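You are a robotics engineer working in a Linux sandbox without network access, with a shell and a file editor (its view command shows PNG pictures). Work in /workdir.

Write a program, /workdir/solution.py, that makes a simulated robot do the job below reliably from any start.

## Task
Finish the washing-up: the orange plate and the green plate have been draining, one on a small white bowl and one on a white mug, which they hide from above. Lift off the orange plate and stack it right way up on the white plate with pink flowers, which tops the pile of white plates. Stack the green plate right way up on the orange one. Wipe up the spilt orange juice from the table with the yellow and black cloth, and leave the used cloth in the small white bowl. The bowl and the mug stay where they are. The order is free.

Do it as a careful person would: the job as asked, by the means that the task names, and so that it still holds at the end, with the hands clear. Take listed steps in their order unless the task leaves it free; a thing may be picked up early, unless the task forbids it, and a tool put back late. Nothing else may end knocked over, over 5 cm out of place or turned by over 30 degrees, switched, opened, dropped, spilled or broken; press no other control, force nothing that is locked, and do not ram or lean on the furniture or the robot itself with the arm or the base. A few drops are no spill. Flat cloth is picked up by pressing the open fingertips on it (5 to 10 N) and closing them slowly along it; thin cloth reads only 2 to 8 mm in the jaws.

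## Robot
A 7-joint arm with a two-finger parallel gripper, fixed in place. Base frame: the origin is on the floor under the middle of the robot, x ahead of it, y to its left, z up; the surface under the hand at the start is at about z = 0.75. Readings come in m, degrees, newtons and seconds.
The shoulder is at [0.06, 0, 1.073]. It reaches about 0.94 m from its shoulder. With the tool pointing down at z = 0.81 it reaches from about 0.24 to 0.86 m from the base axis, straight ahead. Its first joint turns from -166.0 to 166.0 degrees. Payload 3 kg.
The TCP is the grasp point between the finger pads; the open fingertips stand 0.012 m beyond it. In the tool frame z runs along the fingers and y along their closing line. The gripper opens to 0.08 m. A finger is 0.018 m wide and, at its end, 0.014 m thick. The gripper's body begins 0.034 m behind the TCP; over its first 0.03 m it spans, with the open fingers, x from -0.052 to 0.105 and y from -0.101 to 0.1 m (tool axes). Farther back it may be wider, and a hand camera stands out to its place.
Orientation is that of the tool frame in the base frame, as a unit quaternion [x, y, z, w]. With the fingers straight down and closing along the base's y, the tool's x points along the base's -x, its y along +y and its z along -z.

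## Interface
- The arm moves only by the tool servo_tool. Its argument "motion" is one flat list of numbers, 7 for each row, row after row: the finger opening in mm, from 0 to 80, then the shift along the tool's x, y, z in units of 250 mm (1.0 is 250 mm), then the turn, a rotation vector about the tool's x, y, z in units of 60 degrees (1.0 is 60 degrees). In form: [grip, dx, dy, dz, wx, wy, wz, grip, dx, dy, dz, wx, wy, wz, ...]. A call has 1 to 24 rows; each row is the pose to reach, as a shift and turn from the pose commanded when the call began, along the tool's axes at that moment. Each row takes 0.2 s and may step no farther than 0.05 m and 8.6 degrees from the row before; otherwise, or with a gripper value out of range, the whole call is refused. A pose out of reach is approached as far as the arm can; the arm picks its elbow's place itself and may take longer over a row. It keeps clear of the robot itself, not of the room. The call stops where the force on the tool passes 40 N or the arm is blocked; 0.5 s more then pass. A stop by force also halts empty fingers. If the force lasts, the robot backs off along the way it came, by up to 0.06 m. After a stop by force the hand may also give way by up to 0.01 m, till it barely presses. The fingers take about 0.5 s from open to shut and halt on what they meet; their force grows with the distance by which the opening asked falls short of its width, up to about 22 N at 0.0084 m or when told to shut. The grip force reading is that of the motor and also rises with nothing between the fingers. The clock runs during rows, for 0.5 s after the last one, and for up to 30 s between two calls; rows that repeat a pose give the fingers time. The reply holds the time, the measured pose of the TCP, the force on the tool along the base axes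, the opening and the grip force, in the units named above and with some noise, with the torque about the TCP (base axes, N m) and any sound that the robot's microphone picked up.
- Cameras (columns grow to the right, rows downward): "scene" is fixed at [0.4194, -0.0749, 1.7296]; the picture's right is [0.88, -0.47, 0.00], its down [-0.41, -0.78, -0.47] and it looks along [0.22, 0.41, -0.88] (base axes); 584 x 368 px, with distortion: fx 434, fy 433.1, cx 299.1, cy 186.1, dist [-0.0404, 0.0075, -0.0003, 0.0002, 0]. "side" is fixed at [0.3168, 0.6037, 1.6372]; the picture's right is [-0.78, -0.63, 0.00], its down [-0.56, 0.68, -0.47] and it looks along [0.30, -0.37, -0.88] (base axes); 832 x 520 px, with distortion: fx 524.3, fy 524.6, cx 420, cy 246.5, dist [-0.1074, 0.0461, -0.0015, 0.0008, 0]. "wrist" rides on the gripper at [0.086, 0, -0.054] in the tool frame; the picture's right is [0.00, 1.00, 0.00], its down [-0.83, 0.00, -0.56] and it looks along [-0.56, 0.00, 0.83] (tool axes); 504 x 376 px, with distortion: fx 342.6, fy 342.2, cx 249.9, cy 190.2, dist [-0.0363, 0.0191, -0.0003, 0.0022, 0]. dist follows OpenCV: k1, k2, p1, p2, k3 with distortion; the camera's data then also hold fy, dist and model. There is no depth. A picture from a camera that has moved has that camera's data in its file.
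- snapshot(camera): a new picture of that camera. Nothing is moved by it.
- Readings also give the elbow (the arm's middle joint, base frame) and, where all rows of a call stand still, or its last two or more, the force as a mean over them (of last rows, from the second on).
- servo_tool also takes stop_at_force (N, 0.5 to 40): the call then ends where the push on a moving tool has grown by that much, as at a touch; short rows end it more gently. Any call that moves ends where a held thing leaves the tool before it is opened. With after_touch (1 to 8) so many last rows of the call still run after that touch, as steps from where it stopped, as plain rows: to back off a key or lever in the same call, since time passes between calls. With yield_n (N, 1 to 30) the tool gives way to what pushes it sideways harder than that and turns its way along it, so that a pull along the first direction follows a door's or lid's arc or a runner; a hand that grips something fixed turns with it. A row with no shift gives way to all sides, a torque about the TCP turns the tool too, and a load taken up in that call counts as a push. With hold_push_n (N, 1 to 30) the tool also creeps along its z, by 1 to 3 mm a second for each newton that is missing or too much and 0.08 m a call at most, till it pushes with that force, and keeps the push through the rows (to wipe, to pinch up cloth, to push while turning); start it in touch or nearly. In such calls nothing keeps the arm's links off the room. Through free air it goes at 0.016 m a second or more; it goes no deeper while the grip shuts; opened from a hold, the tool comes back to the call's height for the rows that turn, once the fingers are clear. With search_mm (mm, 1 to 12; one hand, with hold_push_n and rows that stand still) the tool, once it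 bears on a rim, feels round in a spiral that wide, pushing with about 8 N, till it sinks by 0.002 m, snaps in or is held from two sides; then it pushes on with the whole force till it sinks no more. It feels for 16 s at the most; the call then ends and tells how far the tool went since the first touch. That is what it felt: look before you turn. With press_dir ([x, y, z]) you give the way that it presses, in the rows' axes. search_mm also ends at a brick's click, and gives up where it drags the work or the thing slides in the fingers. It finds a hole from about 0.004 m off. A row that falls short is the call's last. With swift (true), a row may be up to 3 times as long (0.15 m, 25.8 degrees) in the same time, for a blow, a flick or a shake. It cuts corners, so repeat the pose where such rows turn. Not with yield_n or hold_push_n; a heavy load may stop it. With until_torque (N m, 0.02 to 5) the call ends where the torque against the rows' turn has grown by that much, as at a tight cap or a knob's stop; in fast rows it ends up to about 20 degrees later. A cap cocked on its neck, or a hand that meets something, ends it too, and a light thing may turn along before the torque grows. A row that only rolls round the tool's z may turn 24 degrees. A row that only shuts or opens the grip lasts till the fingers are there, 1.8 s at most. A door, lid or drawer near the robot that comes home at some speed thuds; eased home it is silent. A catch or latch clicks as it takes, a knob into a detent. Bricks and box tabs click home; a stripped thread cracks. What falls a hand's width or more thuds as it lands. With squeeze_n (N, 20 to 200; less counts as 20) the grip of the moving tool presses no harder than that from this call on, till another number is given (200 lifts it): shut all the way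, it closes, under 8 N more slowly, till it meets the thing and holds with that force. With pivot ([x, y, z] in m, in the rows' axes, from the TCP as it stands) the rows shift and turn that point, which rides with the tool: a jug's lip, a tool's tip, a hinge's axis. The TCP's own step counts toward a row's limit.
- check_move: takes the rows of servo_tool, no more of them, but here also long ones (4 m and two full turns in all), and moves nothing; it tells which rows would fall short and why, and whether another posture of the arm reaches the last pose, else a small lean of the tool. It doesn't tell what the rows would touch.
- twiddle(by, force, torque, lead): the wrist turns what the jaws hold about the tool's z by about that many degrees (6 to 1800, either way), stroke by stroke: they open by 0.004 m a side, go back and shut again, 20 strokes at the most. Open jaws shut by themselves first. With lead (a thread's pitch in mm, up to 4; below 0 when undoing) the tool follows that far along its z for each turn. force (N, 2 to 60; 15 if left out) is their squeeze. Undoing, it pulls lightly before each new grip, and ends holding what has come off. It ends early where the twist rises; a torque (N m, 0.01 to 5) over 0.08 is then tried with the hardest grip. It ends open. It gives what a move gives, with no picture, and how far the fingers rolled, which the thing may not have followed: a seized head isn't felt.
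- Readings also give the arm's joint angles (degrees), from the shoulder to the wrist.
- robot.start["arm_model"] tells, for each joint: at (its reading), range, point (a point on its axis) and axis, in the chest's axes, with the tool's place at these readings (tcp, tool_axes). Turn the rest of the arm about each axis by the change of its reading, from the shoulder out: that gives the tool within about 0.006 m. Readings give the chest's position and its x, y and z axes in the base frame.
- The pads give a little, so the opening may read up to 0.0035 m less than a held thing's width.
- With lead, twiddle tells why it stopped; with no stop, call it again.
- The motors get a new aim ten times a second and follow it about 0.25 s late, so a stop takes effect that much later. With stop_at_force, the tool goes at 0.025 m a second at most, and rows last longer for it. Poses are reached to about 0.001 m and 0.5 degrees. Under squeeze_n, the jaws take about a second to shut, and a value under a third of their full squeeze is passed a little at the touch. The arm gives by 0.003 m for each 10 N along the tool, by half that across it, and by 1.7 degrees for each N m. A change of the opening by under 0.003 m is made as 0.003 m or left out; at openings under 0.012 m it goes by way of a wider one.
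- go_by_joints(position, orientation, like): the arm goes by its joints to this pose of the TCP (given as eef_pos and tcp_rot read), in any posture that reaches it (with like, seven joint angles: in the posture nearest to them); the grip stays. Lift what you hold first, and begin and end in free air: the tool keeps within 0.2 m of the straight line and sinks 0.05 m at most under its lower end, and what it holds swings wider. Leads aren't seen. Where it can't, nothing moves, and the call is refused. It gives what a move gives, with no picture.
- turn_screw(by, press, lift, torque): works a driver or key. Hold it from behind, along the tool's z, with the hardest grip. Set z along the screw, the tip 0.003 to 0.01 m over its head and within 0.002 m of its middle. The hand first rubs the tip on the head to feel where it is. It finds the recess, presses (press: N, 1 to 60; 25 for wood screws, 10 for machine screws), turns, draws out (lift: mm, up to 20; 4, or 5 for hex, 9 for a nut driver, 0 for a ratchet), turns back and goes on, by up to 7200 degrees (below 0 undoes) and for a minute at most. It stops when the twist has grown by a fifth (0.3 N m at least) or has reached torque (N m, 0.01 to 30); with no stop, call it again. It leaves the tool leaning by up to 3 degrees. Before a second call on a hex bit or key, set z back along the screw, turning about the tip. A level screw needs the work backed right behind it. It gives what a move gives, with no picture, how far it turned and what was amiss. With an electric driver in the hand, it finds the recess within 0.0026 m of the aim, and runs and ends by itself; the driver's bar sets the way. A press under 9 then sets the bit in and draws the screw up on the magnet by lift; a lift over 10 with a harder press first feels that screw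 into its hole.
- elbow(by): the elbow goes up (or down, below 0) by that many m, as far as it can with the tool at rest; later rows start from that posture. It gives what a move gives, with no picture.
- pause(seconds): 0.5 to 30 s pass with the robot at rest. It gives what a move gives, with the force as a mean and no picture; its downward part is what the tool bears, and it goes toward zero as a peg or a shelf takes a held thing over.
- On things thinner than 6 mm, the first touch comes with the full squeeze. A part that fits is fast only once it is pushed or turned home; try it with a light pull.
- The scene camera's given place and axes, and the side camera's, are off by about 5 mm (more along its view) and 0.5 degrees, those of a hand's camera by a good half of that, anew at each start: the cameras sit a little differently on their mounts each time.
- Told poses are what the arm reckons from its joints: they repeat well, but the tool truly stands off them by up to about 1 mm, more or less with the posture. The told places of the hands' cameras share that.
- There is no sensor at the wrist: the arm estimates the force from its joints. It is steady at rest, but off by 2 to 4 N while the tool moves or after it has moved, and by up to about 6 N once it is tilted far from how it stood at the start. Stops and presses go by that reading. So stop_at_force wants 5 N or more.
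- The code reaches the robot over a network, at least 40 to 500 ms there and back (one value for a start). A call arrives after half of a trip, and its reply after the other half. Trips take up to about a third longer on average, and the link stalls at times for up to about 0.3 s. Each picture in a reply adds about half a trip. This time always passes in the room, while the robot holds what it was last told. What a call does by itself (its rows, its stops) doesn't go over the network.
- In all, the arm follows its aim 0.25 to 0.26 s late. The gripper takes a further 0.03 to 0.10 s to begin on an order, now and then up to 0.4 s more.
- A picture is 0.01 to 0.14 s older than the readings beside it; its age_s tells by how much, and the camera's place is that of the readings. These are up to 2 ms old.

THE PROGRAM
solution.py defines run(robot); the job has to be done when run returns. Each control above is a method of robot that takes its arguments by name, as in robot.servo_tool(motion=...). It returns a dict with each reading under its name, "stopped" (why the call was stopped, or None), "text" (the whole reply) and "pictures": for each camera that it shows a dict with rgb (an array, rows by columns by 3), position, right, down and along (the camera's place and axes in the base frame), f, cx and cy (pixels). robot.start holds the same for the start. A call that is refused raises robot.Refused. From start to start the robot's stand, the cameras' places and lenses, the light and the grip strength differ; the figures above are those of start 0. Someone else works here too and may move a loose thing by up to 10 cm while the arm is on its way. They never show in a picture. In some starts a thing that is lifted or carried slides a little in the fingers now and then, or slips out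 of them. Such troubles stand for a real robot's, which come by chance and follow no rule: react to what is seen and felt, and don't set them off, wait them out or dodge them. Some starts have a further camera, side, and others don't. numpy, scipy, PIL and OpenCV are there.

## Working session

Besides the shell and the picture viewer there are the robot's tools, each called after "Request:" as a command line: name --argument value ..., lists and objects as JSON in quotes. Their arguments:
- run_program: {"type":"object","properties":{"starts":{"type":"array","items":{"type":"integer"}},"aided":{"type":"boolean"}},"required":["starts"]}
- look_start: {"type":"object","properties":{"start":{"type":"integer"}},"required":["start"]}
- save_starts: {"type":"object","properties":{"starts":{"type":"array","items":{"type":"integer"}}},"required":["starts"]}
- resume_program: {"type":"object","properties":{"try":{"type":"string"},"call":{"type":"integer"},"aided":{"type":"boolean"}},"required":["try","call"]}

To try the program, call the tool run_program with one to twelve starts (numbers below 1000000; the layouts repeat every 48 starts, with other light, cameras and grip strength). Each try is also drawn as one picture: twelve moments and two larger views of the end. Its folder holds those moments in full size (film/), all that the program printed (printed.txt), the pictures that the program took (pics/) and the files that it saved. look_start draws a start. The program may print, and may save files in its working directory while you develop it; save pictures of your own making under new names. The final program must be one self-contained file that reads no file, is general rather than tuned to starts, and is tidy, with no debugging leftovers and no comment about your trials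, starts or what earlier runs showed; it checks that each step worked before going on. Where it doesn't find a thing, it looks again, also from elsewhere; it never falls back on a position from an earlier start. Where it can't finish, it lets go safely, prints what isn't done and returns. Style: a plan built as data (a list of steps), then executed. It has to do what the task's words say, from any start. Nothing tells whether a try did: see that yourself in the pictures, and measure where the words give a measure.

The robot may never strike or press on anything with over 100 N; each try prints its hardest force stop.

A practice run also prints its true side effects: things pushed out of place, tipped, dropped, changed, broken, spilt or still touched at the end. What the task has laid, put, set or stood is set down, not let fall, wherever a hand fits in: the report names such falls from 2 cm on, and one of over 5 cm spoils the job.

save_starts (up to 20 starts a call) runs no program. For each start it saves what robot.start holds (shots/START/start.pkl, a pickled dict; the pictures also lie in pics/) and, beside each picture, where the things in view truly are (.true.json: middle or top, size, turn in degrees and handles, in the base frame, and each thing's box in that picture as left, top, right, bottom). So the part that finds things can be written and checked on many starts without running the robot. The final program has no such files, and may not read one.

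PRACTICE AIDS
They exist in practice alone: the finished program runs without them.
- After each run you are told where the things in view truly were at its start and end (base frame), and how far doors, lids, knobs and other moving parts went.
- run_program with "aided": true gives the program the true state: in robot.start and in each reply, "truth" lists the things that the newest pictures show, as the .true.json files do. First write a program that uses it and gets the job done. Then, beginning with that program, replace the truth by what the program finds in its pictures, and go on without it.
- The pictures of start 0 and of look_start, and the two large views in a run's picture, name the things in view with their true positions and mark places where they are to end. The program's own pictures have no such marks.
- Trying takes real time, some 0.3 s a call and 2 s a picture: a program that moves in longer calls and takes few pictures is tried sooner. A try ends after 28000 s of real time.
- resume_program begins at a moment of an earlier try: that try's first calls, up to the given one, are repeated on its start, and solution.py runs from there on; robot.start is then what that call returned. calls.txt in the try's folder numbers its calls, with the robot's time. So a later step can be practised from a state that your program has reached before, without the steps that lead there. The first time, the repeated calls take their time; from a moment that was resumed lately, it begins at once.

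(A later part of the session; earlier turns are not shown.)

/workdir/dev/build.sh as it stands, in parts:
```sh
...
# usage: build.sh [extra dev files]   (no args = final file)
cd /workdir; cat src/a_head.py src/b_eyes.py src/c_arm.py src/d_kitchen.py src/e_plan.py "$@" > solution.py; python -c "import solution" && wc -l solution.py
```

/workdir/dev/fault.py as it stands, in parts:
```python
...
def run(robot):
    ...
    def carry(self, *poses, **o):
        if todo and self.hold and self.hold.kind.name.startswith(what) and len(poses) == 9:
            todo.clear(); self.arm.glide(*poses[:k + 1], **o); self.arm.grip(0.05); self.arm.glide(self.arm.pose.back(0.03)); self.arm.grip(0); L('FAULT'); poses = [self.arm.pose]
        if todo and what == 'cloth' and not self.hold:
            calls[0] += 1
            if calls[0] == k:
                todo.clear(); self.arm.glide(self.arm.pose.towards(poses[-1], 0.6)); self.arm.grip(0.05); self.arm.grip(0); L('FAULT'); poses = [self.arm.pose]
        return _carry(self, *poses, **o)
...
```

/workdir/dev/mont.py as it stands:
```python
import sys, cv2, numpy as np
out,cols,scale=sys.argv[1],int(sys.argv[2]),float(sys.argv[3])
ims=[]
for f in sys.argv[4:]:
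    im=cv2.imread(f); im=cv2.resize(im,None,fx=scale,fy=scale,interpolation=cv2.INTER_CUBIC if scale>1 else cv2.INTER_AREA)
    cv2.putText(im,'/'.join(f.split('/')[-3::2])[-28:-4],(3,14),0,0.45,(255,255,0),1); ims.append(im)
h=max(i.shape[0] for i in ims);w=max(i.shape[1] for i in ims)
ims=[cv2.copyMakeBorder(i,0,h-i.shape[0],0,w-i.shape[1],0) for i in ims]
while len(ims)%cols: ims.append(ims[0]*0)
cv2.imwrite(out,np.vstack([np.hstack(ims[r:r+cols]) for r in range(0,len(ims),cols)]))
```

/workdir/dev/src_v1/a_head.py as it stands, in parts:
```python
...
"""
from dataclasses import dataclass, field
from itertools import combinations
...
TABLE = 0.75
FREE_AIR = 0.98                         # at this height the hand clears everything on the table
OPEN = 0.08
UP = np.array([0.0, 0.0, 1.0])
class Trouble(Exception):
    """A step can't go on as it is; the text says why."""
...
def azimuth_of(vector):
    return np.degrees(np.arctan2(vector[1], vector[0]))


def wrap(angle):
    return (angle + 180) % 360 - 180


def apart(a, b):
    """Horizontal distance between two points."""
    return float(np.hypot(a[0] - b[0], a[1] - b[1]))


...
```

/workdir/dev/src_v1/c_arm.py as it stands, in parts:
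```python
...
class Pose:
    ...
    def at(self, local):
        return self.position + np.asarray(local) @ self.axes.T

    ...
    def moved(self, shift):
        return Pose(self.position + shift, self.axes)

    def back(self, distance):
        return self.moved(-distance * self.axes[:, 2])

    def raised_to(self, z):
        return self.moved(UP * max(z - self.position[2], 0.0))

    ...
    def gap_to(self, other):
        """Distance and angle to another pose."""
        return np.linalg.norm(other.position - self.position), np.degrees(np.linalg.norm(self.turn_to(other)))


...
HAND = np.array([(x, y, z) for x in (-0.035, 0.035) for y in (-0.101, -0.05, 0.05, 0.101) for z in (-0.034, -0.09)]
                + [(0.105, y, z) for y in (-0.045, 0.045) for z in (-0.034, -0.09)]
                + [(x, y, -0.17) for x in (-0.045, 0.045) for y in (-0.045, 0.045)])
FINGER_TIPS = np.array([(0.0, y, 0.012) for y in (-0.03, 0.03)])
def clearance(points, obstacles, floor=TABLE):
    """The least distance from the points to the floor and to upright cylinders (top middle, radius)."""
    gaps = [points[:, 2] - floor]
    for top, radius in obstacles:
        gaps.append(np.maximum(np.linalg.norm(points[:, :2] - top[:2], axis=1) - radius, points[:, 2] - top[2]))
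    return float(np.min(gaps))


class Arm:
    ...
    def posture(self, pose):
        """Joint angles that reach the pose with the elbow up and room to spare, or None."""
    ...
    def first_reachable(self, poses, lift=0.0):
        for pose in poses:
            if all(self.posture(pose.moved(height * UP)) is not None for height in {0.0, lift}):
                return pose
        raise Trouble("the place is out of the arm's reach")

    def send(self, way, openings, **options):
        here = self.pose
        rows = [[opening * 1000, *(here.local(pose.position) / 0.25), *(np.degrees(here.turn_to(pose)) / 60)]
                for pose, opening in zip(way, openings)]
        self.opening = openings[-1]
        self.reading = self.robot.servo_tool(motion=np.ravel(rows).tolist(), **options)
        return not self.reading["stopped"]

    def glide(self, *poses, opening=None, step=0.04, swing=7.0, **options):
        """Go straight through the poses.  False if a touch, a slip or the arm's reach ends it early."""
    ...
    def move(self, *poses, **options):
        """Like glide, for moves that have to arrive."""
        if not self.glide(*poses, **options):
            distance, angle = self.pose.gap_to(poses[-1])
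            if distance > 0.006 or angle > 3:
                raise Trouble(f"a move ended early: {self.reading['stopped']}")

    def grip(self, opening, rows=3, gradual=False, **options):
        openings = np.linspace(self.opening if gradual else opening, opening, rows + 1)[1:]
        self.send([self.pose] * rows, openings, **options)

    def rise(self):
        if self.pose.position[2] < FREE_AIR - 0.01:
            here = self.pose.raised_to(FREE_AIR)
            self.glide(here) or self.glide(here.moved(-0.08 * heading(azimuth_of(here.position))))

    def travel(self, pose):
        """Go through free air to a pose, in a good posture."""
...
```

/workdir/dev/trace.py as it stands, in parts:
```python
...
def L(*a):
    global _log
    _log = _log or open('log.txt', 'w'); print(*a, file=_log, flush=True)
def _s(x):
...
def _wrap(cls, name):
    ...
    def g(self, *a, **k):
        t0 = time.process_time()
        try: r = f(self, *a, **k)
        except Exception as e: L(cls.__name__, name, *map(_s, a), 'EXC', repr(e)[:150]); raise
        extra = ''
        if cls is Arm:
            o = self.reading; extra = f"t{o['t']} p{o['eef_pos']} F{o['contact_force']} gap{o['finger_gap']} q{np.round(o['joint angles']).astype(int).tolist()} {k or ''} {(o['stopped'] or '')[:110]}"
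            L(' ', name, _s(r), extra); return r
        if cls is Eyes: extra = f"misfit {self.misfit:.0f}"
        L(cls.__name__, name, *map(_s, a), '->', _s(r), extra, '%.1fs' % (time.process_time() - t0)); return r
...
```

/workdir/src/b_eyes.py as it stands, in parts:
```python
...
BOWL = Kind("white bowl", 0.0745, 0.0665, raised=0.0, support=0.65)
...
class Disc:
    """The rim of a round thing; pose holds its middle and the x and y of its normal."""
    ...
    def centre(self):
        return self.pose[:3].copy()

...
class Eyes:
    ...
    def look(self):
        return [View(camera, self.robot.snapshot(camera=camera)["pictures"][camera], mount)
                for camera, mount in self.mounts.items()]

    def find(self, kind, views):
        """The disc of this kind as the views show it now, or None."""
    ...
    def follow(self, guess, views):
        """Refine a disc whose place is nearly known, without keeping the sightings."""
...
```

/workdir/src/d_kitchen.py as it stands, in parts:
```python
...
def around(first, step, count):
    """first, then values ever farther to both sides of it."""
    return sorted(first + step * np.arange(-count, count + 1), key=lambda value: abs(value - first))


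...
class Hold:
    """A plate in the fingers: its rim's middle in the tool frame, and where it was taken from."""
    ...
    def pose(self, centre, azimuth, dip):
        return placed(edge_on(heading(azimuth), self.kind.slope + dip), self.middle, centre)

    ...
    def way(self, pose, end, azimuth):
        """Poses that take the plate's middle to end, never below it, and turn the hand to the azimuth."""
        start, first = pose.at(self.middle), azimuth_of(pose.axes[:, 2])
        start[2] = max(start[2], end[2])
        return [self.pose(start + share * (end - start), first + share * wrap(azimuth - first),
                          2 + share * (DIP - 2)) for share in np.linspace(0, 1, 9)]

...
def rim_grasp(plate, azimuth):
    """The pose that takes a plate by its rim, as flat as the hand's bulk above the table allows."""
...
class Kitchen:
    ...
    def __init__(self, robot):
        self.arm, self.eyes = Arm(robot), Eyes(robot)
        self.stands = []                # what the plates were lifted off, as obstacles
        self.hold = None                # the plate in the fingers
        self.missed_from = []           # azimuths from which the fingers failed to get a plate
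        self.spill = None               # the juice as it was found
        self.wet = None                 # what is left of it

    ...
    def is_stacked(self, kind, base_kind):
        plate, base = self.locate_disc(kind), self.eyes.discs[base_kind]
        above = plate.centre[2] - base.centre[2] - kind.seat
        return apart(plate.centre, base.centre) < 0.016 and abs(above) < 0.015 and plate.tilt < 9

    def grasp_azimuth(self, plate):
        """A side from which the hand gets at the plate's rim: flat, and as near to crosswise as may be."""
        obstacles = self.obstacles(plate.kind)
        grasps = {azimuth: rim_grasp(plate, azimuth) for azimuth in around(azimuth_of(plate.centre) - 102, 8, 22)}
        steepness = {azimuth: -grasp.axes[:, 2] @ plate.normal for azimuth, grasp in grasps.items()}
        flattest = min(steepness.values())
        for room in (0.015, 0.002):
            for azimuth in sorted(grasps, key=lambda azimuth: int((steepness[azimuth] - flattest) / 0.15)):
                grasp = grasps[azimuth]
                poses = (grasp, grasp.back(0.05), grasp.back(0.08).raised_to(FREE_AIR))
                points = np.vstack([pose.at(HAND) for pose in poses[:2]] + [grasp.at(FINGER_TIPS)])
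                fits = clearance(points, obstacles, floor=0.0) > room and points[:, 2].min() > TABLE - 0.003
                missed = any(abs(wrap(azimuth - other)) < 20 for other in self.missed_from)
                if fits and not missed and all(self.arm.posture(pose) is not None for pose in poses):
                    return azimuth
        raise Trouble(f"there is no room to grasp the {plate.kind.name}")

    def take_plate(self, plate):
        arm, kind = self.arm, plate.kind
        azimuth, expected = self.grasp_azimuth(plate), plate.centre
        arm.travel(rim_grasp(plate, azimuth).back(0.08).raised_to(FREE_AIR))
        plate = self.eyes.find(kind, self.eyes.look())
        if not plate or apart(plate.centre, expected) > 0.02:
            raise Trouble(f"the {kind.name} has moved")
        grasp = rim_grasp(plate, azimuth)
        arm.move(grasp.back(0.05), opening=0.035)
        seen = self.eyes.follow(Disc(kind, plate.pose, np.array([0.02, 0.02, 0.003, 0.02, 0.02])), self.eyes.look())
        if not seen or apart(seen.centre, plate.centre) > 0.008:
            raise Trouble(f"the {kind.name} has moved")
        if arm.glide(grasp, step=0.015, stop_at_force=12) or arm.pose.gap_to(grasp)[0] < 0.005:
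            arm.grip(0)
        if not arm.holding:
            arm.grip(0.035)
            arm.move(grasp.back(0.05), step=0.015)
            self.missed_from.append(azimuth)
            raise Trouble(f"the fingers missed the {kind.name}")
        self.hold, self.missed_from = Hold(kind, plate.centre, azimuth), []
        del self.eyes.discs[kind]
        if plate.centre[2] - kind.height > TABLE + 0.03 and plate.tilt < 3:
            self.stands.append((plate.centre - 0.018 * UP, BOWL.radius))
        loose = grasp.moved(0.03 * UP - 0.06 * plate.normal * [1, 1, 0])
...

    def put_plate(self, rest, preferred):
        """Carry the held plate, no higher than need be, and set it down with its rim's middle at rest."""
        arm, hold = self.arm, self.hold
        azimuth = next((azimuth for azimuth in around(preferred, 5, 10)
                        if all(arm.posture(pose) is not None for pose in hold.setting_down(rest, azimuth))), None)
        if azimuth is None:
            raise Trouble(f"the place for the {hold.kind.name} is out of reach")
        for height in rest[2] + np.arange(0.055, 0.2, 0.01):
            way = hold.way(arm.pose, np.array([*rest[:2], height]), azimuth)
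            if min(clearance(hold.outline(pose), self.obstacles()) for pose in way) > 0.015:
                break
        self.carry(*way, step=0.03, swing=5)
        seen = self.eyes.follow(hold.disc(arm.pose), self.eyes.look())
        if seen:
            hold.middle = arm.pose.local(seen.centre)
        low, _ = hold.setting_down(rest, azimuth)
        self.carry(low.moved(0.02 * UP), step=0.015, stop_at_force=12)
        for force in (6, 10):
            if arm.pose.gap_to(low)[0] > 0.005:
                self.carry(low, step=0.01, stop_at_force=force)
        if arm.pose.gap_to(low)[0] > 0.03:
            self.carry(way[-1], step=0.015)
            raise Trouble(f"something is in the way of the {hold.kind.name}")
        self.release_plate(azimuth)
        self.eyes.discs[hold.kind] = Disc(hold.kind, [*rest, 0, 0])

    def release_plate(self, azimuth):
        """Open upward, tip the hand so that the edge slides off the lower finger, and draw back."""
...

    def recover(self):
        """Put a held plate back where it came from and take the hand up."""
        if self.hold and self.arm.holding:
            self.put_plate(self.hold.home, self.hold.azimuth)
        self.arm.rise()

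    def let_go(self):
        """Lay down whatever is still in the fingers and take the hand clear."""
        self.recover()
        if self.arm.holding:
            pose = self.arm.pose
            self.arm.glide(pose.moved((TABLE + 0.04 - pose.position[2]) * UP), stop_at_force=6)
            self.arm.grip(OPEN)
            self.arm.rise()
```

```bash
cd /workdir; echo 3; sed -n '/FAULT/,$p' runs/013_start3/log.txt | cut -c1-190 | head -24; echo 7;  sed -n '/FAULT/,$p' runs/013_start7/log.txt | cut -c1-150 | head -50; ls runs/013_start7/pics | grep png | tail -30| tr '\n' ' '
```

```text
3
FAULT
  send True t43.2 p[0.6493, 0.3001, 0.8995] F[-3.6, 2.9, -0.4] gap0.0 q[46, 50, -4, 80, -57, 92, -136]  
Kitchen put_plate [0.884 0.215 0.83 ] -41.352 EXC Trouble("the orange plate isn't in the fingers")
Kitchen stack orange plate flowered plate EXC Trouble("the orange plate isn't in the fingers")
  send True t44.7 p[0.649, 0.3002, 0.9804] F[-3.6, 1.2, 1.3] gap0.0 q[46, 43, -4, 81, -58, 95, -141]  
Kitchen recover -> None  0.0s
Eyes find orange plate [3] -> orange plate[0.711 0.192 0.839] t7.0 misfit 18 1.4s
  swing True t52.4 p[0.6281, 0.1698, 1.083] F[-1.1, 0.0, 0.2] gap0.0 q[21, 7, -5, 108, 1, 65, 1]  
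Eyes find orange plate [3] -> orange plate[0.711 0.192 0.838] t7.0 misfit 25 0.5s
Kitchen locate orange plate  None -> orange plate[0.711 0.192 0.838] t7.0  2.1s
  swing True t56.0 p[0.6281, 0.1701, 1.083] F[-1.2, 0.0, 0.2] gap0.0 q[21, 7, -5, 108, 1, 65, 1]  
Eyes find orange plate [3] -> orange plate[0.711 0.192 0.838] t7.0 misfit 31 0.6s
Kitchen locate orange plate  orange plate[0.711 0.192 0.838] t7.0 -> orange plate[0.711 0.192 0.838] t7.0  0.7s
Kitchen grasp_azimuth orange plate[0.711 0.192 0.838] t7.0 -> -254.868  0.1s
  swing True t61.1 p[0.7581, 0.026, 0.9803] F[0.6, -0.7, -1.3] gap0.0 q[-15, 57, 4, 56, 54, 105, -28]  
Eyes find orange plate [3] -> orange plate[0.711 0.193 0.84 ] t7.0 misfit 40 1.1s
  send False t65.7 p[0.7534, 0.0383, 0.9284] F[0.2, 0.9, 0.7] gap0.035 q[-14, 59, 4, 59, 53, 101, -32]  stopped in row 4: the force on the tool passed its limit at 40 N (the readings are fro
Kitchen take_plate orange plate[0.711 0.193 0.84 ] t7.0 EXC Trouble('a move ended early: stopped in row 4: the force on the tool passed its limit at 40 N (the readings are from after the sto
Kitchen stack orange plate flowered plate EXC Trouble('a move ended early: stopped in row 4: the force on the tool passed its limit at 40 N (the readings are from after the stop); the comman
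  send True t67.0 p[0.7534, 0.0377, 0.9801] F[0.4, -0.6, -0.9] gap0.035 q[-15, 55, 5, 60, 53, 103, -28]  
Kitchen recover -> None  0.0s
  swing True t69.4 p[0.6277, 0.1709, 1.0844] F[-1.0, -0.8, -0.9] gap0.035 q[15, 7, 2, 108, 0, 65, 2]  
Eyes find orange plate [3] -> orange plate[0.711 0.193 0.84 ] t7.0 misfit 46 0.6s
Kitchen locate orange plate  orange plate[0.711 0.193 0.84 ] t7.0 -> orange plate[0.711 0.193 0.84 ] t7.0  0.6s
7
FAULT
  send True t84.2 p[0.5109, 0.3616, 0.9279] F[-1.3, -3.3, -0.7] gap0.0 q[59, 28, -6, 108, -52, 77, -134]  
Kitchen put_plate [0.883 0.218 0.838] -41.150 EXC Trouble("the green plate isn't in the fingers")
Kitchen stack green plate orange plate EXC Trouble("the green plate isn't in the fingers")
  send True t85.3 p[0.5104, 0.3609, 0.9797] F[0.7, -2.2, 0.6] gap0.0 q[59, 23, -6, 108, -51, 80, -137]  
Kitchen recover -> None  0.0s
Eyes find green plate [3] -> green plate[0.553 0.32  0.793] t18.0 misfit 120 4.0s
  swing True t94.3 p[0.4787, 0.2768, 1.0386] F[-1.2, 0.1, -0.8] gap0.0 q[34, -6, 0, 130, 0, 55, 4]  
Eyes find green plate [3] -> green plate[0.553 0.32  0.793] t18.0 misfit 132 4.6s
Kitchen locate green plate  None -> green plate[0.553 0.32  0.793] t18.0  8.7s
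  swing True t102.9 p[0.7997, 0.1973, 1.0763] F[0.7, -1.6, 0.7] gap0.0 q[16, 48, -3, 45, 2, 87, 0]  
Eyes find orange plate [3] -> orange plate[0.883 0.218 0.831] t4.4 misfit 154 1.3s
Kitchen locate orange plate  orange plate[0.883 0.218 0.831] t4.4 -> orange plate[0.883 0.218 0.831] t4.4  1.4s
  swing True t108.4 p[0.4793, 0.2778, 1.0382] F[0.8, -0.7, 0.8] gap0.0 q[28, -6, 5, 130, 1, 55, 3]  
Eyes find green plate [3] -> green plate[0.553 0.32  0.793] t18.0 misfit 166 5.0s
Kitchen locate green plate  green plate[0.553 0.32  0.793] t18.0 -> green plate[0.553 0.32  0.793] t18.0  5.0s
Kitchen grasp_azimuth green plate[0.553 0.32  0.793] t18.0 -> -119.912  0.2s
  swing True t117.8 p[0.5922, 0.4228, 0.9803] F[-0.6, -1.0, 0.7] gap0.0 q[42, 38, 2, 76, -20, 82, -101]  
Eyes find green plate [3] -> green plate[0.553 0.32  0.793] t18.0 misfit 178 4.9s
  send True t125.3 p[0.5942, 0.412, 0.8151] F[-1.4, -0.4, 0.2] gap0.035 q[42, 49, 0, 82, -21, 66, -97]  
Eyes follow green plate[0.553 0.32  0.793] t18.0 [3] -> green plate[0.553 0.32  0.793] t18.0 misfit 178 0.1s
  send True t128.9 p[0.5947, 0.3941, 0.7731] F[-4.3, 2.9, 7.9] gap0.0344 q[41, 51, 0, 84, -22, 60, -96] {'stop_at_force': 12} 
  send True t135.0 p[0.5951, 0.3933, 0.7726] F[-1.2, 2.7, 8.5] gap0.0226 q[41, 52, 0, 83, -22, 62, -97]  
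  send True t137.7 p[0.6003, 0.3701, 0.8529] F[-0.3, 0.9, 1.2] gap0.0028 q[42, 78, -2, 24, -18, 119, -112]  
Kitchen take_plate green plate[0.553 0.32  0.793] t18.0 -> None  5.4s
Eyes find orange plate [3] -> orange plate[0.883 0.218 0.831] t4.4 misfit 212 1.7s
  send True t141.1 p[0.5987, 0.3703, 0.8536] F[0.2, 0.2, 1.1] gap0.0028 q[42, 79, -2, 23, -18, 120, -113]  
Eyes follow green plate[0.56  0.294 0.837] t15.5 [3] -> green plate[0.563 0.281 0.833] t14.5 misfit 212 0.1s
  send True t151.8 p[0.8026, 0.2778, 0.8749] F[-1.2, -1.0, -0.3] gap0.0026 q[35, 54, -11, 74, -59, 49, -159] {'stop_at_force': 12} 
  send True t153.2 p[0.8012, 0.2785, 0.8585] F[0.1, -3.3, 3.1] gap0.0026 q[36, 56, -11, 74, -61, 49, -157] {'stop_at_force': 6} 
  send True t154.1 p[0.8039, 0.2756, 0.8613] F[0.2, -0.8, -0.7] gap0.0136 q[35, 56, -11, 74, -60, 49, -158]  
  send True t155.4 p[0.8063, 0.2739, 0.8688] F[-0.4, -1.5, 0.1] gap0.0256 q[35, 55, -11, 74, -60, 49, -158]  
  send True t157.0 p[0.8093, 0.272, 0.8734] F[-0.2, -0.6, 0.3] gap0.0396 q[35, 55, -11, 73, -60, 49, -159]  
  send True t159.5 p[0.8091, 0.2711, 0.8623] F[0.2, 0.6, 0.0] gap0.0396 q[14, 58, 13, 61, -28, 57, -194]  
  send True t161.6 p[0.7944, 0.2838, 0.8621] F[1.6, -1.0, -0.2] gap0.0396 q[15, 56, 13, 65, -29, 56, -192]  
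  send True t163.3 p[0.7867, 0.2913, 1.0014] F[-0.9, 0.9, -1.6] gap0.0396 q[15, 47, 16, 62, -26, 69, -195]  
Kitchen release_plate -41.133 -> None  0.0s
Kitchen put_plate [0.883 0.218 0.838] -41.133 -> None  0.2s
Kitchen stack green plate orange plate -> None  22.5s
  swing True t168.8 p[0.7997, 0.1974, 1.0826] F[-1.7, 1.4, 0.5] gap0.0396 q[15, 48, 0, 44, 0, 88, 1]  
Eyes find green plate [3] -> green plate[0.875 0.216 0.848] t5.3 misfit 234 3.0s
Kitchen locate green plate  green plate[0.875 0.216 0.848] t5.3 -> green plate[0.875 0.216 0.848] t5.3  3.1s
Kitchen is_stacked green plate orange plate -> True  3.1s
Kitchen recover -> None  0.0s
Kitchen let_go -> None  0.0s
071_scene.png 072_wrist.png 073_side.png 081_scene.png 082_wrist.png 083_side.png 086_scene.png 087_wrist.png 088_side.png 091_scene.png 092_wrist.png 093_side.png 095_scene.png 096_wrist.png 097_side.png 100_scene.png 101_wrist.png 102_side.png 105_scene.png 106_wrist.png 107_side.png 112_scene.png 113_wrist.png 114_side.png 116_scene.png 117_wrist.png 118_side.png 130_scene.png 131_wrist.png 132_side.png 
```

```bash
cd /workdir; python - <<'E'
p='src/c_arm.py'; s=open(p).read()
s=s.replace('''        return not self.reading["stopped"]
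''','''        return not self.reading["stopped"] and ("hold_push_n" in options or self.is_at(way[-1]))

    def is_at(self, pose):
        distance, angle = self.pose.gap_to(pose)
        return distance < 0.006 and angle < 3
''')
old=s[s.index('        if not self.glide(*poses, **options):\n            distance'):s.index('    def grip(')]
s=s.replace(old,'''        if not self.glide(*poses, **options) and not self.is_at(poses[-1]):
            raise Trouble(f"a move ended early: {self.reading['stopped'] or 'out of reach'}")

''')
open(p,'w').write(s)

p='src/d_kitchen.py'; s=open(p).read()
old=s[s.index('    def grasp_azimuth('):s.index('    def put_plate(')]
new='''    def grasp_azimuth(self, plate):
        """A side from which the hand can get at the plate's rim, as near to crosswise as may be."""
        obstacles = self.obstacles(plate.kind)
        for room in (0.015, 0.002):
            for azimuth in around(azimuth_of(plate.centre) - 102, 8, 22):
                grasp = rim_grasp(plate, azimuth)
                poses = (grasp, grasp.back(0.05), grasp.back(0.08).raised_to(FREE_AIR))
                points = np.vstack([pose.at(HAND) for pose in poses[:2]] + [grasp.at(FINGER_TIPS)])
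                fits = clearance(points, obstacles, floor=0.0) > room and points[:, 2].min() > TABLE - 0.003
                tried = any(abs(wrap(azimuth - other)) < 20 for other in self.bad_sides)
                if fits and not tried and all(self.arm.posture(pose) is not None for pose in poses):
                    return azimuth
        raise Trouble(f"there is no room to grasp the {plate.kind.name}")

    def take_plate(self, plate):
        arm, kind = self.arm, plate.kind
        azimuth, expected = self.grasp_azimuth(plate), plate.centre
        arm.travel(rim_grasp(plate, azimuth).back(0.08).raised_to(FREE_AIR))
        plate = self.eyes.find(kind, self.eyes.look())
        if not plate or apart(plate.centre, expected) > 0.02:
            raise Trouble(f"the {kind.name} has moved")
        if not self.pinch_rim(plate, rim_grasp(plate, azimuth)):
            self.bad_sides.append(azimuth)
            raise Trouble(f"the fingers didn't get the {kind.name}")
        self.hold, self.bad_sides = Hold(kind, plate.centre, azimuth), []
        del self.eyes.discs[kind]
        if plate.centre[2] - kind.height > TABLE + 0.03 and plate.tilt < 3:
            self.stands.append((plate.centre - 0.018 * UP, BOWL.radius))
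        clear = 0.03 * UP - 0.06 * plate.normal * [1, 1, 0]        # up, and along its slope if it leans
        level = (self.hold.pose(plate.centre + clear + 0.03 * UP, side, 2).raised_to(TABLE + 0.135)
                 for side in around(azimuth, 10, 9))
        self.carry(arm.pose.moved(clear), arm.first_reachable(level, lift=0.05), step=0.015, swing=5)

    def pinch_rim(self, plate, grasp):
        """Feel the way in to the grasp and shut the fingers.  Draws back and gives False if that fails."""
        arm, above = self.arm, self.arm.pose
        if not arm.glide(grasp.back(0.05), opening=0.035, step=0.02, stop_at_force=12):
            arm.move(above)
            return False
        guess = Disc(plate.kind, plate.pose, np.array([0.02, 0.02, 0.003, 0.02, 0.02]))
        seen = self.eyes.follow(guess, self.eyes.look())
        if not seen or apart(seen.centre, plate.centre) > 0.008:
            raise Trouble(f"the {plate.kind.name} has moved")
        if arm.glide(grasp, step=0.015, stop_at_force=12) or arm.is_at(grasp):
            arm.grip(0)
        if not arm.holding:
            arm.grip(0.035)
            arm.move(grasp.back(0.05), step=0.015)
        return arm.holding

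    def carry(self, *poses, **options):
        """Move with a thing in the fingers; only a move that feels its way may end early."""
        self.arm.glide(*poses, **options)
        if not self.arm.holding:
            name, self.hold = self.hold.kind.name if self.hold else "cloth", None
            raise Trouble(f"the {name} isn't in the fingers")
        if not {"stop_at_force", "hold_push_n"} & set(options) and not self.arm.is_at(poses[-1]):
            raise Trouble(f"a move ended early: {self.arm.reading['stopped'] or 'out of reach'}")

'''
s=s.replace(old,new)
s=s.replace("self.missed_from = []           # azimuths from which the fingers failed to get a plate","self.bad_sides = []             # azimuths from which the fingers failed to get a plate")
old=s[s.index('    def recover(self):'):]
new='''    def recover(self):
        """Put a held plate back where it came from, else down where it is, and take the hand up."""
        with suppress(Trouble, self.arm.robot.Refused):
            if self.hold and self.arm.holding:
                self.put_plate(self.hold.home, self.hold.azimuth)
        if self.hold:
            self.let_go()
        self.arm.rise()

    def let_go(self):
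        """Lay down whatever is still in the fingers and take the hand clear."""
        arm = self.arm
        if arm.holding:
            arm.glide(arm.pose.moved((TABLE + 0.03 - arm.pose.position[2]) * UP), step=0.01, stop_at_force=7)
            if self.hold:
                self.release_plate(azimuth_of(arm.pose.axes[:, 2]))
            else:
                arm.grip(OPEN)
        self.hold = None
        arm.rise()
'''
s=s.replace(old,new)
s=s.replace('''        return apart(plate.centre, base.centre) < 0.016 and abs(above) < 0.015 and plate.tilt < 9
''','''        if base_kind.radius > kind.radius:      # its rim still shows, and has to be where it was
            seen = self.eyes.follow(Disc(base_kind, base.pose), self.eyes.look())
            if not seen or apart(seen.centre, base.centre) > 0.016:
                return False
        return apart(plate.centre, base.centre) < 0.016 and abs(above) < 0.015 and plate.tilt < 9
''') if False else s
open(p,'w').write(s)
p='src/a_head.py'; s=open(p).read()
s=s.replace('from dataclasses import','from contextlib import suppress\nfrom dataclasses import')
open(p,'w').write(s)
p='dev/trace.py'; s=open(p).read()
s=s.replace('''            L(' ', name, _s(r), extra); return r''','''            if name == 'send': extra = 'short %.3f %.1f ' % self.pose.gap_to(a[0][-1]) + extra
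            L(' ', name, _s(r), extra); return r''')
open(p,'w').write(s)
E
sed -i 's/len(poses) == 9/len(poses) == 9 and k < 9/' dev/mkfault.py
python dev/mkfault.py 2 3:orange:3 7:green:3 6:green:104 14:orange:2 12:green:2 17:orange:106 && dev/build.sh dev/trace.py dev/fault.py; awk 'length>115' src/*.py
```

```text
1234 solution.py
```

Request:
run_program --starts '[3,7,6,14,12,17]'

```text
start 3: the program ran to its end; ended at 183 s after 110 calls; force stops 0; side effects: none; picture: runs/014_start3/film.png
truly, at the start (base frame, m): plastic plate middle [0.58, 0.16, 0.819], turned -90.0 degrees; flowered plate middle [0.886, 0.211, 0.802], turned -90.0 degrees; ribbed plate middle [0.39, 0.3, 0.847], turned -90.0 degrees; microfibre cloth middle [0.715, 0.463, 0.768], its own corners [[0.607, 0.496, 0.755], [0.715, 0.46, 0.753], [0.763, 0.423, 0.753], [0.717, 0.46, 0.791]], 31% lying open; cereal bowl middle [0.58, 0.16, 0.784], turned -90.0 degrees; tumbler middle [0.61, -0.075, 0.796], turned -90.0 degrees; tumbler middle [0.622, -0.168, 0.796], turned -90.0 degrees; spoon middle [0.548, -0.39, 0.759], turned 93.0 degrees; spoon middle [0.592, -0.39, 0.759], turned 88.0 degrees; fork middle [0.636, -0.39, 0.761], turned 92.0 degrees
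truly, at the end (base frame, m): plastic plate middle [0.885, 0.215, 0.814], turned -47.0 degrees; ribbed plate middle [0.889, 0.214, 0.82], turned -67.0 degrees; microfibre cloth middle [0.715, 0.463, 0.768], its own corners [[0.607, 0.496, 0.755], [0.715, 0.46, 0.753], [0.763, 0.423, 0.753], [0.717, 0.46, 0.791]], 31% lying open; cereal bowl middle [0.578, 0.16, 0.784], turned -89.0 degrees; lettered plate middle [0.887, 0.213, 0.794], turned -90.0 degrees; large soup plate middle [0.882, 0.221, 0.787], turned -90.0 degrees; large soup plate middle [0.884, 0.224, 0.777], turned 40.0 degrees; large soup plate middle [0.884, 0.223, 0.769], turned -80.0 degrees; hanging loop middle [0.754, 0.395, 0.753]; tumbler middle [0.61, -0.075, 0.796], turned -90.0 degrees
truly, parts that move: room door turns from 0 (shut) to 85 (open) degrees: 0 at the start, 0 to 0 on the way, 0 at the end
Not yet (stack the orange plate on the flowered plate): the orange plate isn't in the fingers.
The washing-up is finished.

start 7: the program ran to its end; ended at 278 s after 167 calls; force stops 0; side effects: cereal bowl was pushed out of place; cloth was laid on the spill, not wiped over it; picture: runs/014_start7/film.png
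truly, at the start (base frame, m): plastic plate middle [0.58, 0.16, 0.819], turned -90.0 degrees; flowered plate middle [0.886, 0.212, 0.802], turned -90.0 degrees; ribbed plate middle [0.39, 0.3, 0.847], turned -90.0 degrees; microfibre cloth middle [0.715, 0.464, 0.768], its own corners [[0.606, 0.496, 0.755], [0.715, 0.46, 0.753], [0.763, 0.423, 0.753], [0.717, 0.46, 0.791]], 31% lying open; cereal bowl middle [0.58, 0.16, 0.784], turned -90.0 degrees; tumbler middle [0.61, -0.075, 0.796], turned -90.0 degrees; tumbler middle [0.622, -0.168, 0.796], turned -90.0 degrees; spoon middle [0.548, -0.39, 0.759], turned 93.0 degrees; spoon middle [0.592, -0.39, 0.759], turned 88.0 degrees; fork middle [0.636, -0.39, 0.761], turned 92.0 degrees
truly, at the end (base frame, m): plastic plate middle [0.885, 0.216, 0.814], turned -45.0 degrees; ribbed plate middle [0.886, 0.216, 0.82], turned 4.0 degrees; microfibre cloth middle [0.715, 0.463, 0.767], its own corners [[0.606, 0.496, 0.755], [0.715, 0.46, 0.753], [0.763, 0.423, 0.753], [0.716, 0.459, 0.79]], 32% lying open; cereal bowl middle [0.593, 0.11, 0.784], turned -99.0 degrees; lettered plate middle [0.886, 0.213, 0.794], turned -90.0 degrees; large soup plate middle [0.881, 0.221, 0.787], turned -90.0 degrees; large soup plate middle [0.884, 0.224, 0.777], turned 40.0 degrees; large soup plate middle [0.883, 0.223, 0.769], turned -80.0 degrees; hanging loop middle [0.754, 0.395, 0.753]; tumbler middle [0.61, -0.075, 0.796], turned -90.0 degrees
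truly, parts that move: room door turns from 0 (shut) to 85 (open) degrees: 0 at the start, 0 to 0 on the way, 0 at the end
Not yet (stack the green plate on the orange plate): the green plate isn't in the fingers.
Not yet (stack the green plate on the orange plate): the fingers didn't get the green plate.
Not yet (stack the green plate on the orange plate): a move ended early: out of reach.
The washing-up is finished.

start 6: the program ran to its end; ended at 215 s after 124 calls; force stops 0; side effects: cloth was laid on the spill, not wiped over it; picture: runs/014_start6/film.png
truly, at the start (base frame, m): plastic plate middle [0.58, 0.16, 0.819], turned -90.0 degrees; flowered plate middle [0.886, 0.211, 0.802], turned -90.0 degrees; ribbed plate middle [0.39, 0.3, 0.847], turned -90.0 degrees; microfibre cloth middle [0.715, 0.463, 0.768], its own corners [[0.607, 0.496, 0.755], [0.715, 0.46, 0.753], [0.763, 0.423, 0.753], [0.717, 0.46, 0.791]], 31% lying open; cereal bowl middle [0.58, 0.16, 0.784], turned -90.0 degrees; enamel mug middle [0.39, 0.285, 0.79], turned -90.0 degrees
truly, at the end (base frame, m): plastic plate middle [0.886, 0.213, 0.814], turned -42.0 degrees; flowered plate middle [0.886, 0.211, 0.802], turned -90.0 degrees; ribbed plate middle [0.883, 0.215, 0.821], turned -42.0 degrees; microfibre cloth middle [0.715, 0.463, 0.767], its own corners [[0.607, 0.496, 0.756], [0.715, 0.46, 0.753], [0.762, 0.422, 0.752], [0.717, 0.46, 0.791]], 31% lying open; cereal bowl middle [0.564, 0.139, 0.784], turned -97.0 degrees; lettered plate middle [0.885, 0.212, 0.794], turned -90.0 degrees; large soup plate middle [0.88, 0.221, 0.787], turned -90.0 degrees; large soup plate middle [0.884, 0.224, 0.777], turned 40.0 degrees; large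 soup plate middle [0.884, 0.223, 0.769], turned -80.0 degrees; hanging loop middle [0.754, 0.394, 0.752]
truly, parts that move: room door turns from 0 (shut) to 85 (open) degrees: 0 at the start, 0 to 0 on the way, 0 at the end
Not yet (stack the green plate on the orange plate): the green plate isn't in the fingers.
Not yet (stack the green plate on the orange plate): a move ended early: out of reach.
Not yet (stack the green plate on the orange plate): a move ended early: out of reach.
The washing-up is finished.

start 14: the program ran to its end; ended at 204 s after 126 calls; force stops 0; side effects: none; picture: runs/014_start14/film.png
truly, at the start (base frame, m): plastic plate middle [0.58, 0.16, 0.819], turned -90.0 degrees; flowered plate middle [0.886, 0.212, 0.802], turned -90.0 degrees; ribbed plate middle [0.39, 0.3, 0.847], turned -90.0 degrees; microfibre cloth middle [0.715, 0.464, 0.768], its own corners [[0.606, 0.496, 0.755], [0.715, 0.46, 0.753], [0.763, 0.423, 0.753], [0.717, 0.46, 0.791]], 31% lying open; cereal bowl middle [0.58, 0.16, 0.784], turned -90.0 degrees; tumbler middle [0.61, -0.075, 0.796], turned -90.0 degrees; tumbler middle [0.622, -0.168, 0.796], turned -90.0 degrees; spoon middle [0.548, -0.39, 0.759], turned 93.0 degrees; spoon middle [0.592, -0.39, 0.759], turned 88.0 degrees; enamel mug middle [0.39, 0.285, 0.79], turned -90.0 degrees
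truly, at the end (base frame, m): plastic plate middle [0.879, 0.221, 0.813], turned -34.0 degrees; ribbed plate middle [0.879, 0.217, 0.819], turned -68.0 degrees; microfibre cloth middle [0.715, 0.464, 0.768], its own corners [[0.606, 0.496, 0.755], [0.715, 0.46, 0.753], [0.763, 0.423, 0.753], [0.717, 0.46, 0.791]], 31% lying open; cereal bowl middle [0.55, 0.158, 0.784], turned -90.0 degrees; lettered plate middle [0.876, 0.221, 0.793], turned -91.0 degrees; large soup plate middle [0.881, 0.223, 0.786], turned -87.0 degrees; large soup plate middle [0.882, 0.223, 0.777], turned 42.0 degrees; large soup plate middle [0.883, 0.222, 0.769], turned -79.0 degrees; hanging loop middle [0.754, 0.396, 0.753]; tumbler middle [0.61, -0.075, 0.796], turned -90.0 degrees
truly, parts that move: room door turns from 0 (shut) to 85 (open) degrees: 0 at the start, 0 to 0 on the way, 0 at the end
Not yet (stack the orange plate on the flowered plate): the orange plate isn't in the fingers.
Not yet (stack the orange plate on the flowered plate): it doesn't look done.
The washing-up is finished.

start 12: the program ran to its end; ended at 209 s after 154 calls; force stops 0; side effects: cloth was laid on the spill, not wiped over it; picture: runs/014_start12/film.png
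truly, at the start (base frame, m): plastic plate middle [0.58, 0.21, 0.819], turned -90.0 degrees; flowered plate middle [0.886, 0.261, 0.802], turned -90.0 degrees; ribbed plate middle [0.39, 0.35, 0.847], turned -90.0 degrees; microfibre cloth middle [0.715, 0.513, 0.768], its own corners [[0.607, 0.546, 0.755], [0.715, 0.51, 0.753], [0.763, 0.473, 0.753], [0.717, 0.51, 0.791]], 31% lying open; cereal bowl middle [0.58, 0.21, 0.784], turned -90.0 degrees; tumbler middle [0.622, -0.118, 0.796], turned -90.0 degrees; tumbler middle [0.61, -0.025, 0.796], turned -90.0 degrees; spoon middle [0.548, -0.34, 0.759], turned 93.0 degrees; spoon middle [0.592, -0.34, 0.759], turned 88.0 degrees; fork middle [0.636, -0.34, 0.761], turned 92.0 degrees; dish rack middle [0.845, -0.245, 0.815], turned -90.0 degrees
truly, at the end (base frame, m): plastic plate middle [0.884, 0.265, 0.814], turned -47.0 degrees; flowered plate middle [0.885, 0.263, 0.802], turned -89.0 degrees; ribbed plate middle [0.887, 0.266, 0.82], turned 2.0 degrees; microfibre cloth middle [0.715, 0.513, 0.767], its own corners [[0.607, 0.546, 0.756], [0.715, 0.51, 0.753], [0.763, 0.472, 0.752], [0.717, 0.51, 0.791]], 31% lying open; cereal bowl middle [0.598, 0.171, 0.784], turned -97.0 degrees; lettered plate middle [0.886, 0.262, 0.794], turned -90.0 degrees; large soup plate middle [0.881, 0.271, 0.787], turned -90.0 degrees; large soup plate middle [0.884, 0.274, 0.777], turned 40.0 degrees; large soup plate middle [0.884, 0.273, 0.769], turned -80.0 degrees; hanging loop middle [0.754, 0.445, 0.752]; tumbler middle [0.61, -0.025, 0.796], turned -90.0 degrees
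truly, parts that move: room door turns from 0 (shut) to 85 (open) degrees: 0 at the start, 0 to 0 on the way, 0 at the end
Not yet (stack the green plate on the orange plate): the green plate isn't in the fingers.
Not yet (stack the green plate on the orange plate): a move ended early: out of reach.
The washing-up is finished.

start 17: the program ran to its end; ended at 154 s after 89 calls; force stops 0; side effects: none; picture: runs/014_start17/film.png
truly, at the start (base frame, m): plastic plate middle [0.58, 0.11, 0.819], turned -90.0 degrees; flowered plate middle [0.886, 0.162, 0.802], turned -90.0 degrees; ribbed plate middle [0.39, 0.25, 0.847], turned -90.0 degrees; microfibre cloth middle [0.715, 0.414, 0.768], its own corners [[0.606, 0.446, 0.755], [0.715, 0.41, 0.753], [0.763, 0.373, 0.753], [0.717, 0.41, 0.791]], 31% lying open; cereal bowl middle [0.58, 0.11, 0.784], turned -90.0 degrees; enamel mug middle [0.39, 0.235, 0.79], turned -90.0 degrees
truly, at the end (base frame, m): plastic plate middle [0.885, 0.163, 0.813], turned -35.0 degrees; flowered plate middle [0.885, 0.162, 0.802], turned -89.0 degrees; ribbed plate middle [0.887, 0.16, 0.82], turned -68.0 degrees; microfibre cloth middle [0.715, 0.414, 0.768], its own corners [[0.606, 0.446, 0.755], [0.715, 0.41, 0.753], [0.763, 0.373, 0.753], [0.717, 0.41, 0.791]], 31% lying open; cereal bowl middle [0.58, 0.11, 0.784], turned -90.0 degrees; lettered plate middle [0.886, 0.162, 0.794], turned -90.0 degrees; large soup plate middle [0.881, 0.171, 0.787], turned -90.0 degrees; large soup plate middle [0.884, 0.174, 0.777], turned 40.0 degrees; large soup plate middle [0.883, 0.173, 0.769], turned -80.0 degrees; hanging loop middle [0.754, 0.346, 0.753]; tumbler middle [0.61, -0.125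, 0.796], turned -90.0 degrees
truly, parts that move: room door turns from 0 (shut) to 85 (open) degrees: 0 at the start, 0 to 0 on the way, 0 at the end
Not yet (stack the orange plate on the flowered plate): the orange plate isn't in the fingers.
Not yet (stack the orange plate on the flowered plate): it doesn't look done.
The washing-up is finished.
```

```bash
cd /workdir; for s in 6 12 7; do echo == $s; sed -n '/FAULT/,$p' runs/014_start$s/log.txt | grep -E 'send False|grasp_az|take_plate|put_plate|locate green|pinch' | cut -c1-175 | head -16; done; echo; grep -h 'send' runs/014_start{3,17,14}/log.txt | awk '{ if ($4>0.003 || $5>1.5) print }' | cut -c1-170 | head -20; ls runs/014_start6/film; python dev/mont.py dev/m.png 2 1 runs/014_start6/pics/000_scene.png $(ls runs/014_start6/pics/*scene.png | tail -1)
```

```text
== 6
Kitchen put_plate [0.879 0.222 0.842] -40.813 EXC Trouble("the green plate isn't in the fingers")
Kitchen locate green plate  None -> green plate[0.659 0.306 0.793] t16.3  5.0s
Kitchen locate green plate  green plate[0.659 0.306 0.793] t16.4 -> green plate[0.659 0.306 0.793] t16.4  3.0s
Kitchen grasp_azimuth green plate[0.659 0.306 0.793] t16.4 -> -77.094  0.1s
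  send False short 0.006 0.4 t116.2 p[0.64, 0.388, 0.7737] F[-1.8, 0.4, 11.4] gap0.0346 q[36, 62, 2, 64, -14, 74, -149] {'stop_at_force': 12} 
  send False short 0.006 0.6 t118.6 p[0.6447, 0.4025, 0.8083] F[1.3, -1.1, -1.5] gap0.035 q[37, 62, 2, 58, -15, 80, -149]  
Kitchen pinch_rim green plate[0.659 0.306 0.793] t16.3 [0.639 0.386 0.768] EXC Trouble('a move ended early: out of reach')
Kitchen take_plate green plate[0.659 0.306 0.793] t16.3 EXC Trouble('a move ended early: out of reach')
Kitchen locate green plate  green plate[0.659 0.306 0.793] t16.3 -> green plate[0.659 0.306 0.793] t16.3  3.2s
Kitchen grasp_azimuth green plate[0.659 0.306 0.793] t16.3 -> -77.092  0.1s
  send False short 0.007 0.7 t149.3 p[0.6397, 0.3898, 0.7737] F[-2.0, 0.8, 12.7] gap0.0346 q[36, 62, 2, 64, -15, 73, -149] {'stop_at_force': 12} 
  send False short 0.007 0.5 t151.7 p[0.6443, 0.4017, 0.8075] F[0.7, -1.3, -0.7] gap0.035 q[36, 62, 3, 58, -15, 80, -149]  
Kitchen pinch_rim green plate[0.659 0.306 0.793] t16.3 [0.639 0.386 0.768] EXC Trouble('a move ended early: out of reach')
Kitchen take_plate green plate[0.659 0.306 0.793] t16.3 EXC Trouble('a move ended early: out of reach')
Kitchen locate green plate  green plate[0.659 0.306 0.793] t16.3 -> green plate[0.659 0.306 0.793] t16.3  3.4s
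Kitchen grasp_azimuth green plate[0.659 0.306 0.793] t16.3 -> -77.094  0.0s
== 12
Kitchen put_plate [0.885 0.265 0.837] -38.335 EXC Trouble("the green plate isn't in the fingers")
Kitchen locate green plate  None -> green plate[0.529 0.37  0.793] t16.9  8.1s
Kitchen locate green plate  green plate[0.529 0.37  0.793] t16.9 -> green plate[0.529 0.37  0.793] t16.9  4.6s
Kitchen grasp_azimuth green plate[0.529 0.37  0.793] t16.9 -> -131.039  0.1s
Kitchen pinch_rim green plate[0.529 0.37  0.793] t16.9 [0.585 0.431 0.769] -> True  0.1s
  send False short 0.009 1.4 t134.9 p[0.5152, 0.4352, 0.8774] F[1.4, 0.6, -1.9] gap0.0029 q[56, 56, 0, 65, -37, 104, -126]  
Kitchen take_plate green plate[0.529 0.37  0.793] t16.9 EXC Trouble('a move ended early: out of reach')
Kitchen put_plate [0.529 0.37  0.793] -131.039 -> None  0.5s
Kitchen locate green plate  green plate[0.529 0.375 0.782] t0.1 -> green plate[0.529 0.375 0.782] t0.1  2.7s
Kitchen grasp_azimuth green plate[0.529 0.375 0.782] t0.1 -> -66.677  0.0s
Kitchen pinch_rim green plate[0.529 0.375 0.782] t0.2 [0.495 0.454 0.774] -> True  0.2s
Kitchen take_plate green plate[0.529 0.375 0.782] t0.2 -> None  2.3s
Kitchen put_plate [0.885 0.264 0.837] -38.358 -> None  0.2s
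Kitchen locate green plate  green plate[0.887 0.267 0.834] t2.7 -> green plate[0.887 0.267 0.834] t2.7  3.5s
== 7
Kitchen put_plate [0.885 0.214 0.835] -41.399 EXC Trouble("the green plate isn't in the fingers")
Kitchen locate green plate  None -> green plate[0.563 0.319 0.793] t19.4  8.7s
Kitchen locate green plate  green plate[0.563 0.32  0.794] t19.4 -> green plate[0.563 0.32  0.794] t19.4  4.7s
Kitchen grasp_azimuth green plate[0.563 0.32  0.794] t19.4 -> -40.394  0.1s
  send False short 0.006 0.2 t143.2 p[0.4985, 0.3744, 0.7734] F[-1.9, -1.3, 2.7] gap0.035 q[46, 39, -1, 108, -25, 50, -165] {'stop_at_force': 12} stopped in row 4: the force o
Kitchen pinch_rim green plate[0.563 0.32  0.793] t19.4 [0.499 0.372 0.768] -> False  0.1s
Kitchen take_plate green plate[0.563 0.32  0.793] t19.4 EXC Trouble("the fingers didn't get the green plate")
Kitchen locate green plate  green plate[0.563 0.32  0.794] t19.4 -> green plate[0.563 0.32  0.794] t19.4  5.1s
Kitchen grasp_azimuth green plate[0.563 0.32  0.794] t19.4 -> -144.398  0.1s
Kitchen pinch_rim green plate[0.563 0.32  0.793] t19.4 [0.631 0.366 0.768] -> True  0.1s
  send False short 0.008 0.7 t193.6 p[0.5671, 0.3854, 0.8777] F[-1.7, -1.0, -1.5] gap0.0022 q[49, 64, 0, 51, -34, 113, -126]  
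Kitchen take_plate green plate[0.563 0.32  0.793] t19.4 EXC Trouble('a move ended early: out of reach')
  send False short 0.011 0.2 t201.4 p[0.5697, 0.4161, 0.8265] F[-0.9, -0.4, -0.2] gap0.0022 q[50, 81, -3, 26, -29, 116, -129] {'stop_at_force': 6} 
Kitchen put_plate [0.563 0.32  0.793] -144.398 -> None  0.5s
Kitchen locate green plate  green plate[0.562 0.317 0.782] t0.2 -> green plate[0.562 0.317 0.782] t0.2  3.5s
Kitchen grasp_azimuth green plate[0.562 0.317 0.782] t0.2 -> -72.561  0.0s

  send True short 0.004 1.6 t38.1 p[0.572, 0.2593, 0.8909] F[-3.6, 1.0, -0.6] gap0.0028 q[46, 46, -4, 87, -45, 100, -126]  
  send True short 0.004 1.4 t83.5 p[0.6754, 0.2959, 0.8338] F[-1.2, 1.7, 8.4] gap0.0061 q[42, 58, -3, 71, -51, 85, -142]  
  send True short 0.005 1.5 t85.7 p[0.6712, 0.2916, 0.893] F[-3.3, 2.1, -1.1] gap0.0025 q[46, 54, -7, 75, -56, 91, -138]  
  send False short 0.018 0.3 t65.2 p[0.8295, 0.1544, 0.8344] F[-0.2, 1.7, 1.4] gap0.0 q[12, 62, 0, 55, 0, 62, 1] {'stop_at_force': 5} stopped in row 8: the force on the t
  send True short 0.017 0.7 t67.8 p[0.8511, 0.1569, 0.8272] F[-1.0, 0.9, 2.0] gap0.0 q[11, 78, 0, 28, 0, 74, 1] {'hold_push_n': 5} 
  send False short 0.056 0.2 t70.3 p[0.8502, 0.1571, 0.9243] F[-1.3, 2.3, 0.8] gap0.0 q[11, 71, 0, 27, 0, 82, 1]  
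  send False short 0.016 0.3 t86.3 p[0.8372, 0.1555, 0.8294] F[-1.1, -0.1, 0.6] gap0.0 q[10, 66, 2, 49, -2, 65, 2] {'stop_at_force': 5} stopped in row 8: the force on the
  send True short 0.012 0.2 t88.5 p[0.8503, 0.1564, 0.821] F[-1.3, 0.9, 1.3] gap0.0 q[11, 79, 2, 27, -2, 74, 1] {'hold_push_n': 5} 
  send False short 0.059 0.0 t91.0 p[0.8498, 0.1567, 0.9207] F[-1.3, 1.1, 0.6] gap0.0 q[11, 72, 2, 26, -2, 83, 1]  
  send True short 0.003 1.6 t34.6 p[0.5712, 0.2577, 0.8922] F[0.0, -0.5, -0.4] gap0.0027 q[46, 46, -3, 88, -46, 101, -126]  
  send False short 0.006 1.6 t87.2 p[0.6745, 0.2535, 0.8127] F[3.4, 1.6, 5.1] gap0.0092 q[35, 50, -3, 84, -44, 70, -168]  
  send True short 0.004 1.5 t90.3 p[0.647, 0.2493, 0.8819] F[1.5, 0.7, -2.6] gap0.0027 q[51, 41, -14, 101, -66, 73, -132]  
  send False short 0.006 0.9 t99.8 p[0.8159, 0.2736, 0.8512] F[1.2, 2.4, 1.7] gap0.0027 q[38, 62, -14, 68, -71, 56, -148] {'stop_at_force': 6} stopped in row 3: the force
  send True short 0.004 1.5 t102.3 p[0.8177, 0.2706, 0.8488] F[0.2, 0.2, -1.7] gap0.0139 q[37, 62, -13, 68, -70, 54, -150]  
  send False short 0.011 0.1 t133.4 p[0.839, 0.2077, 0.8137] F[-0.5, 1.4, 0.6] gap0.0 q[16, 62, -1, 61, 1, 46, 1] {'stop_at_force': 5} stopped in row 9: the force on the 
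00_0s.png
01_10s.png
02_31s.png
03_49s.png
04_71s.png
05_86s.png
06_103s.png
07_125s.png
08_158s.png
09_180s.png
10_207s.png
11_215s.png
```

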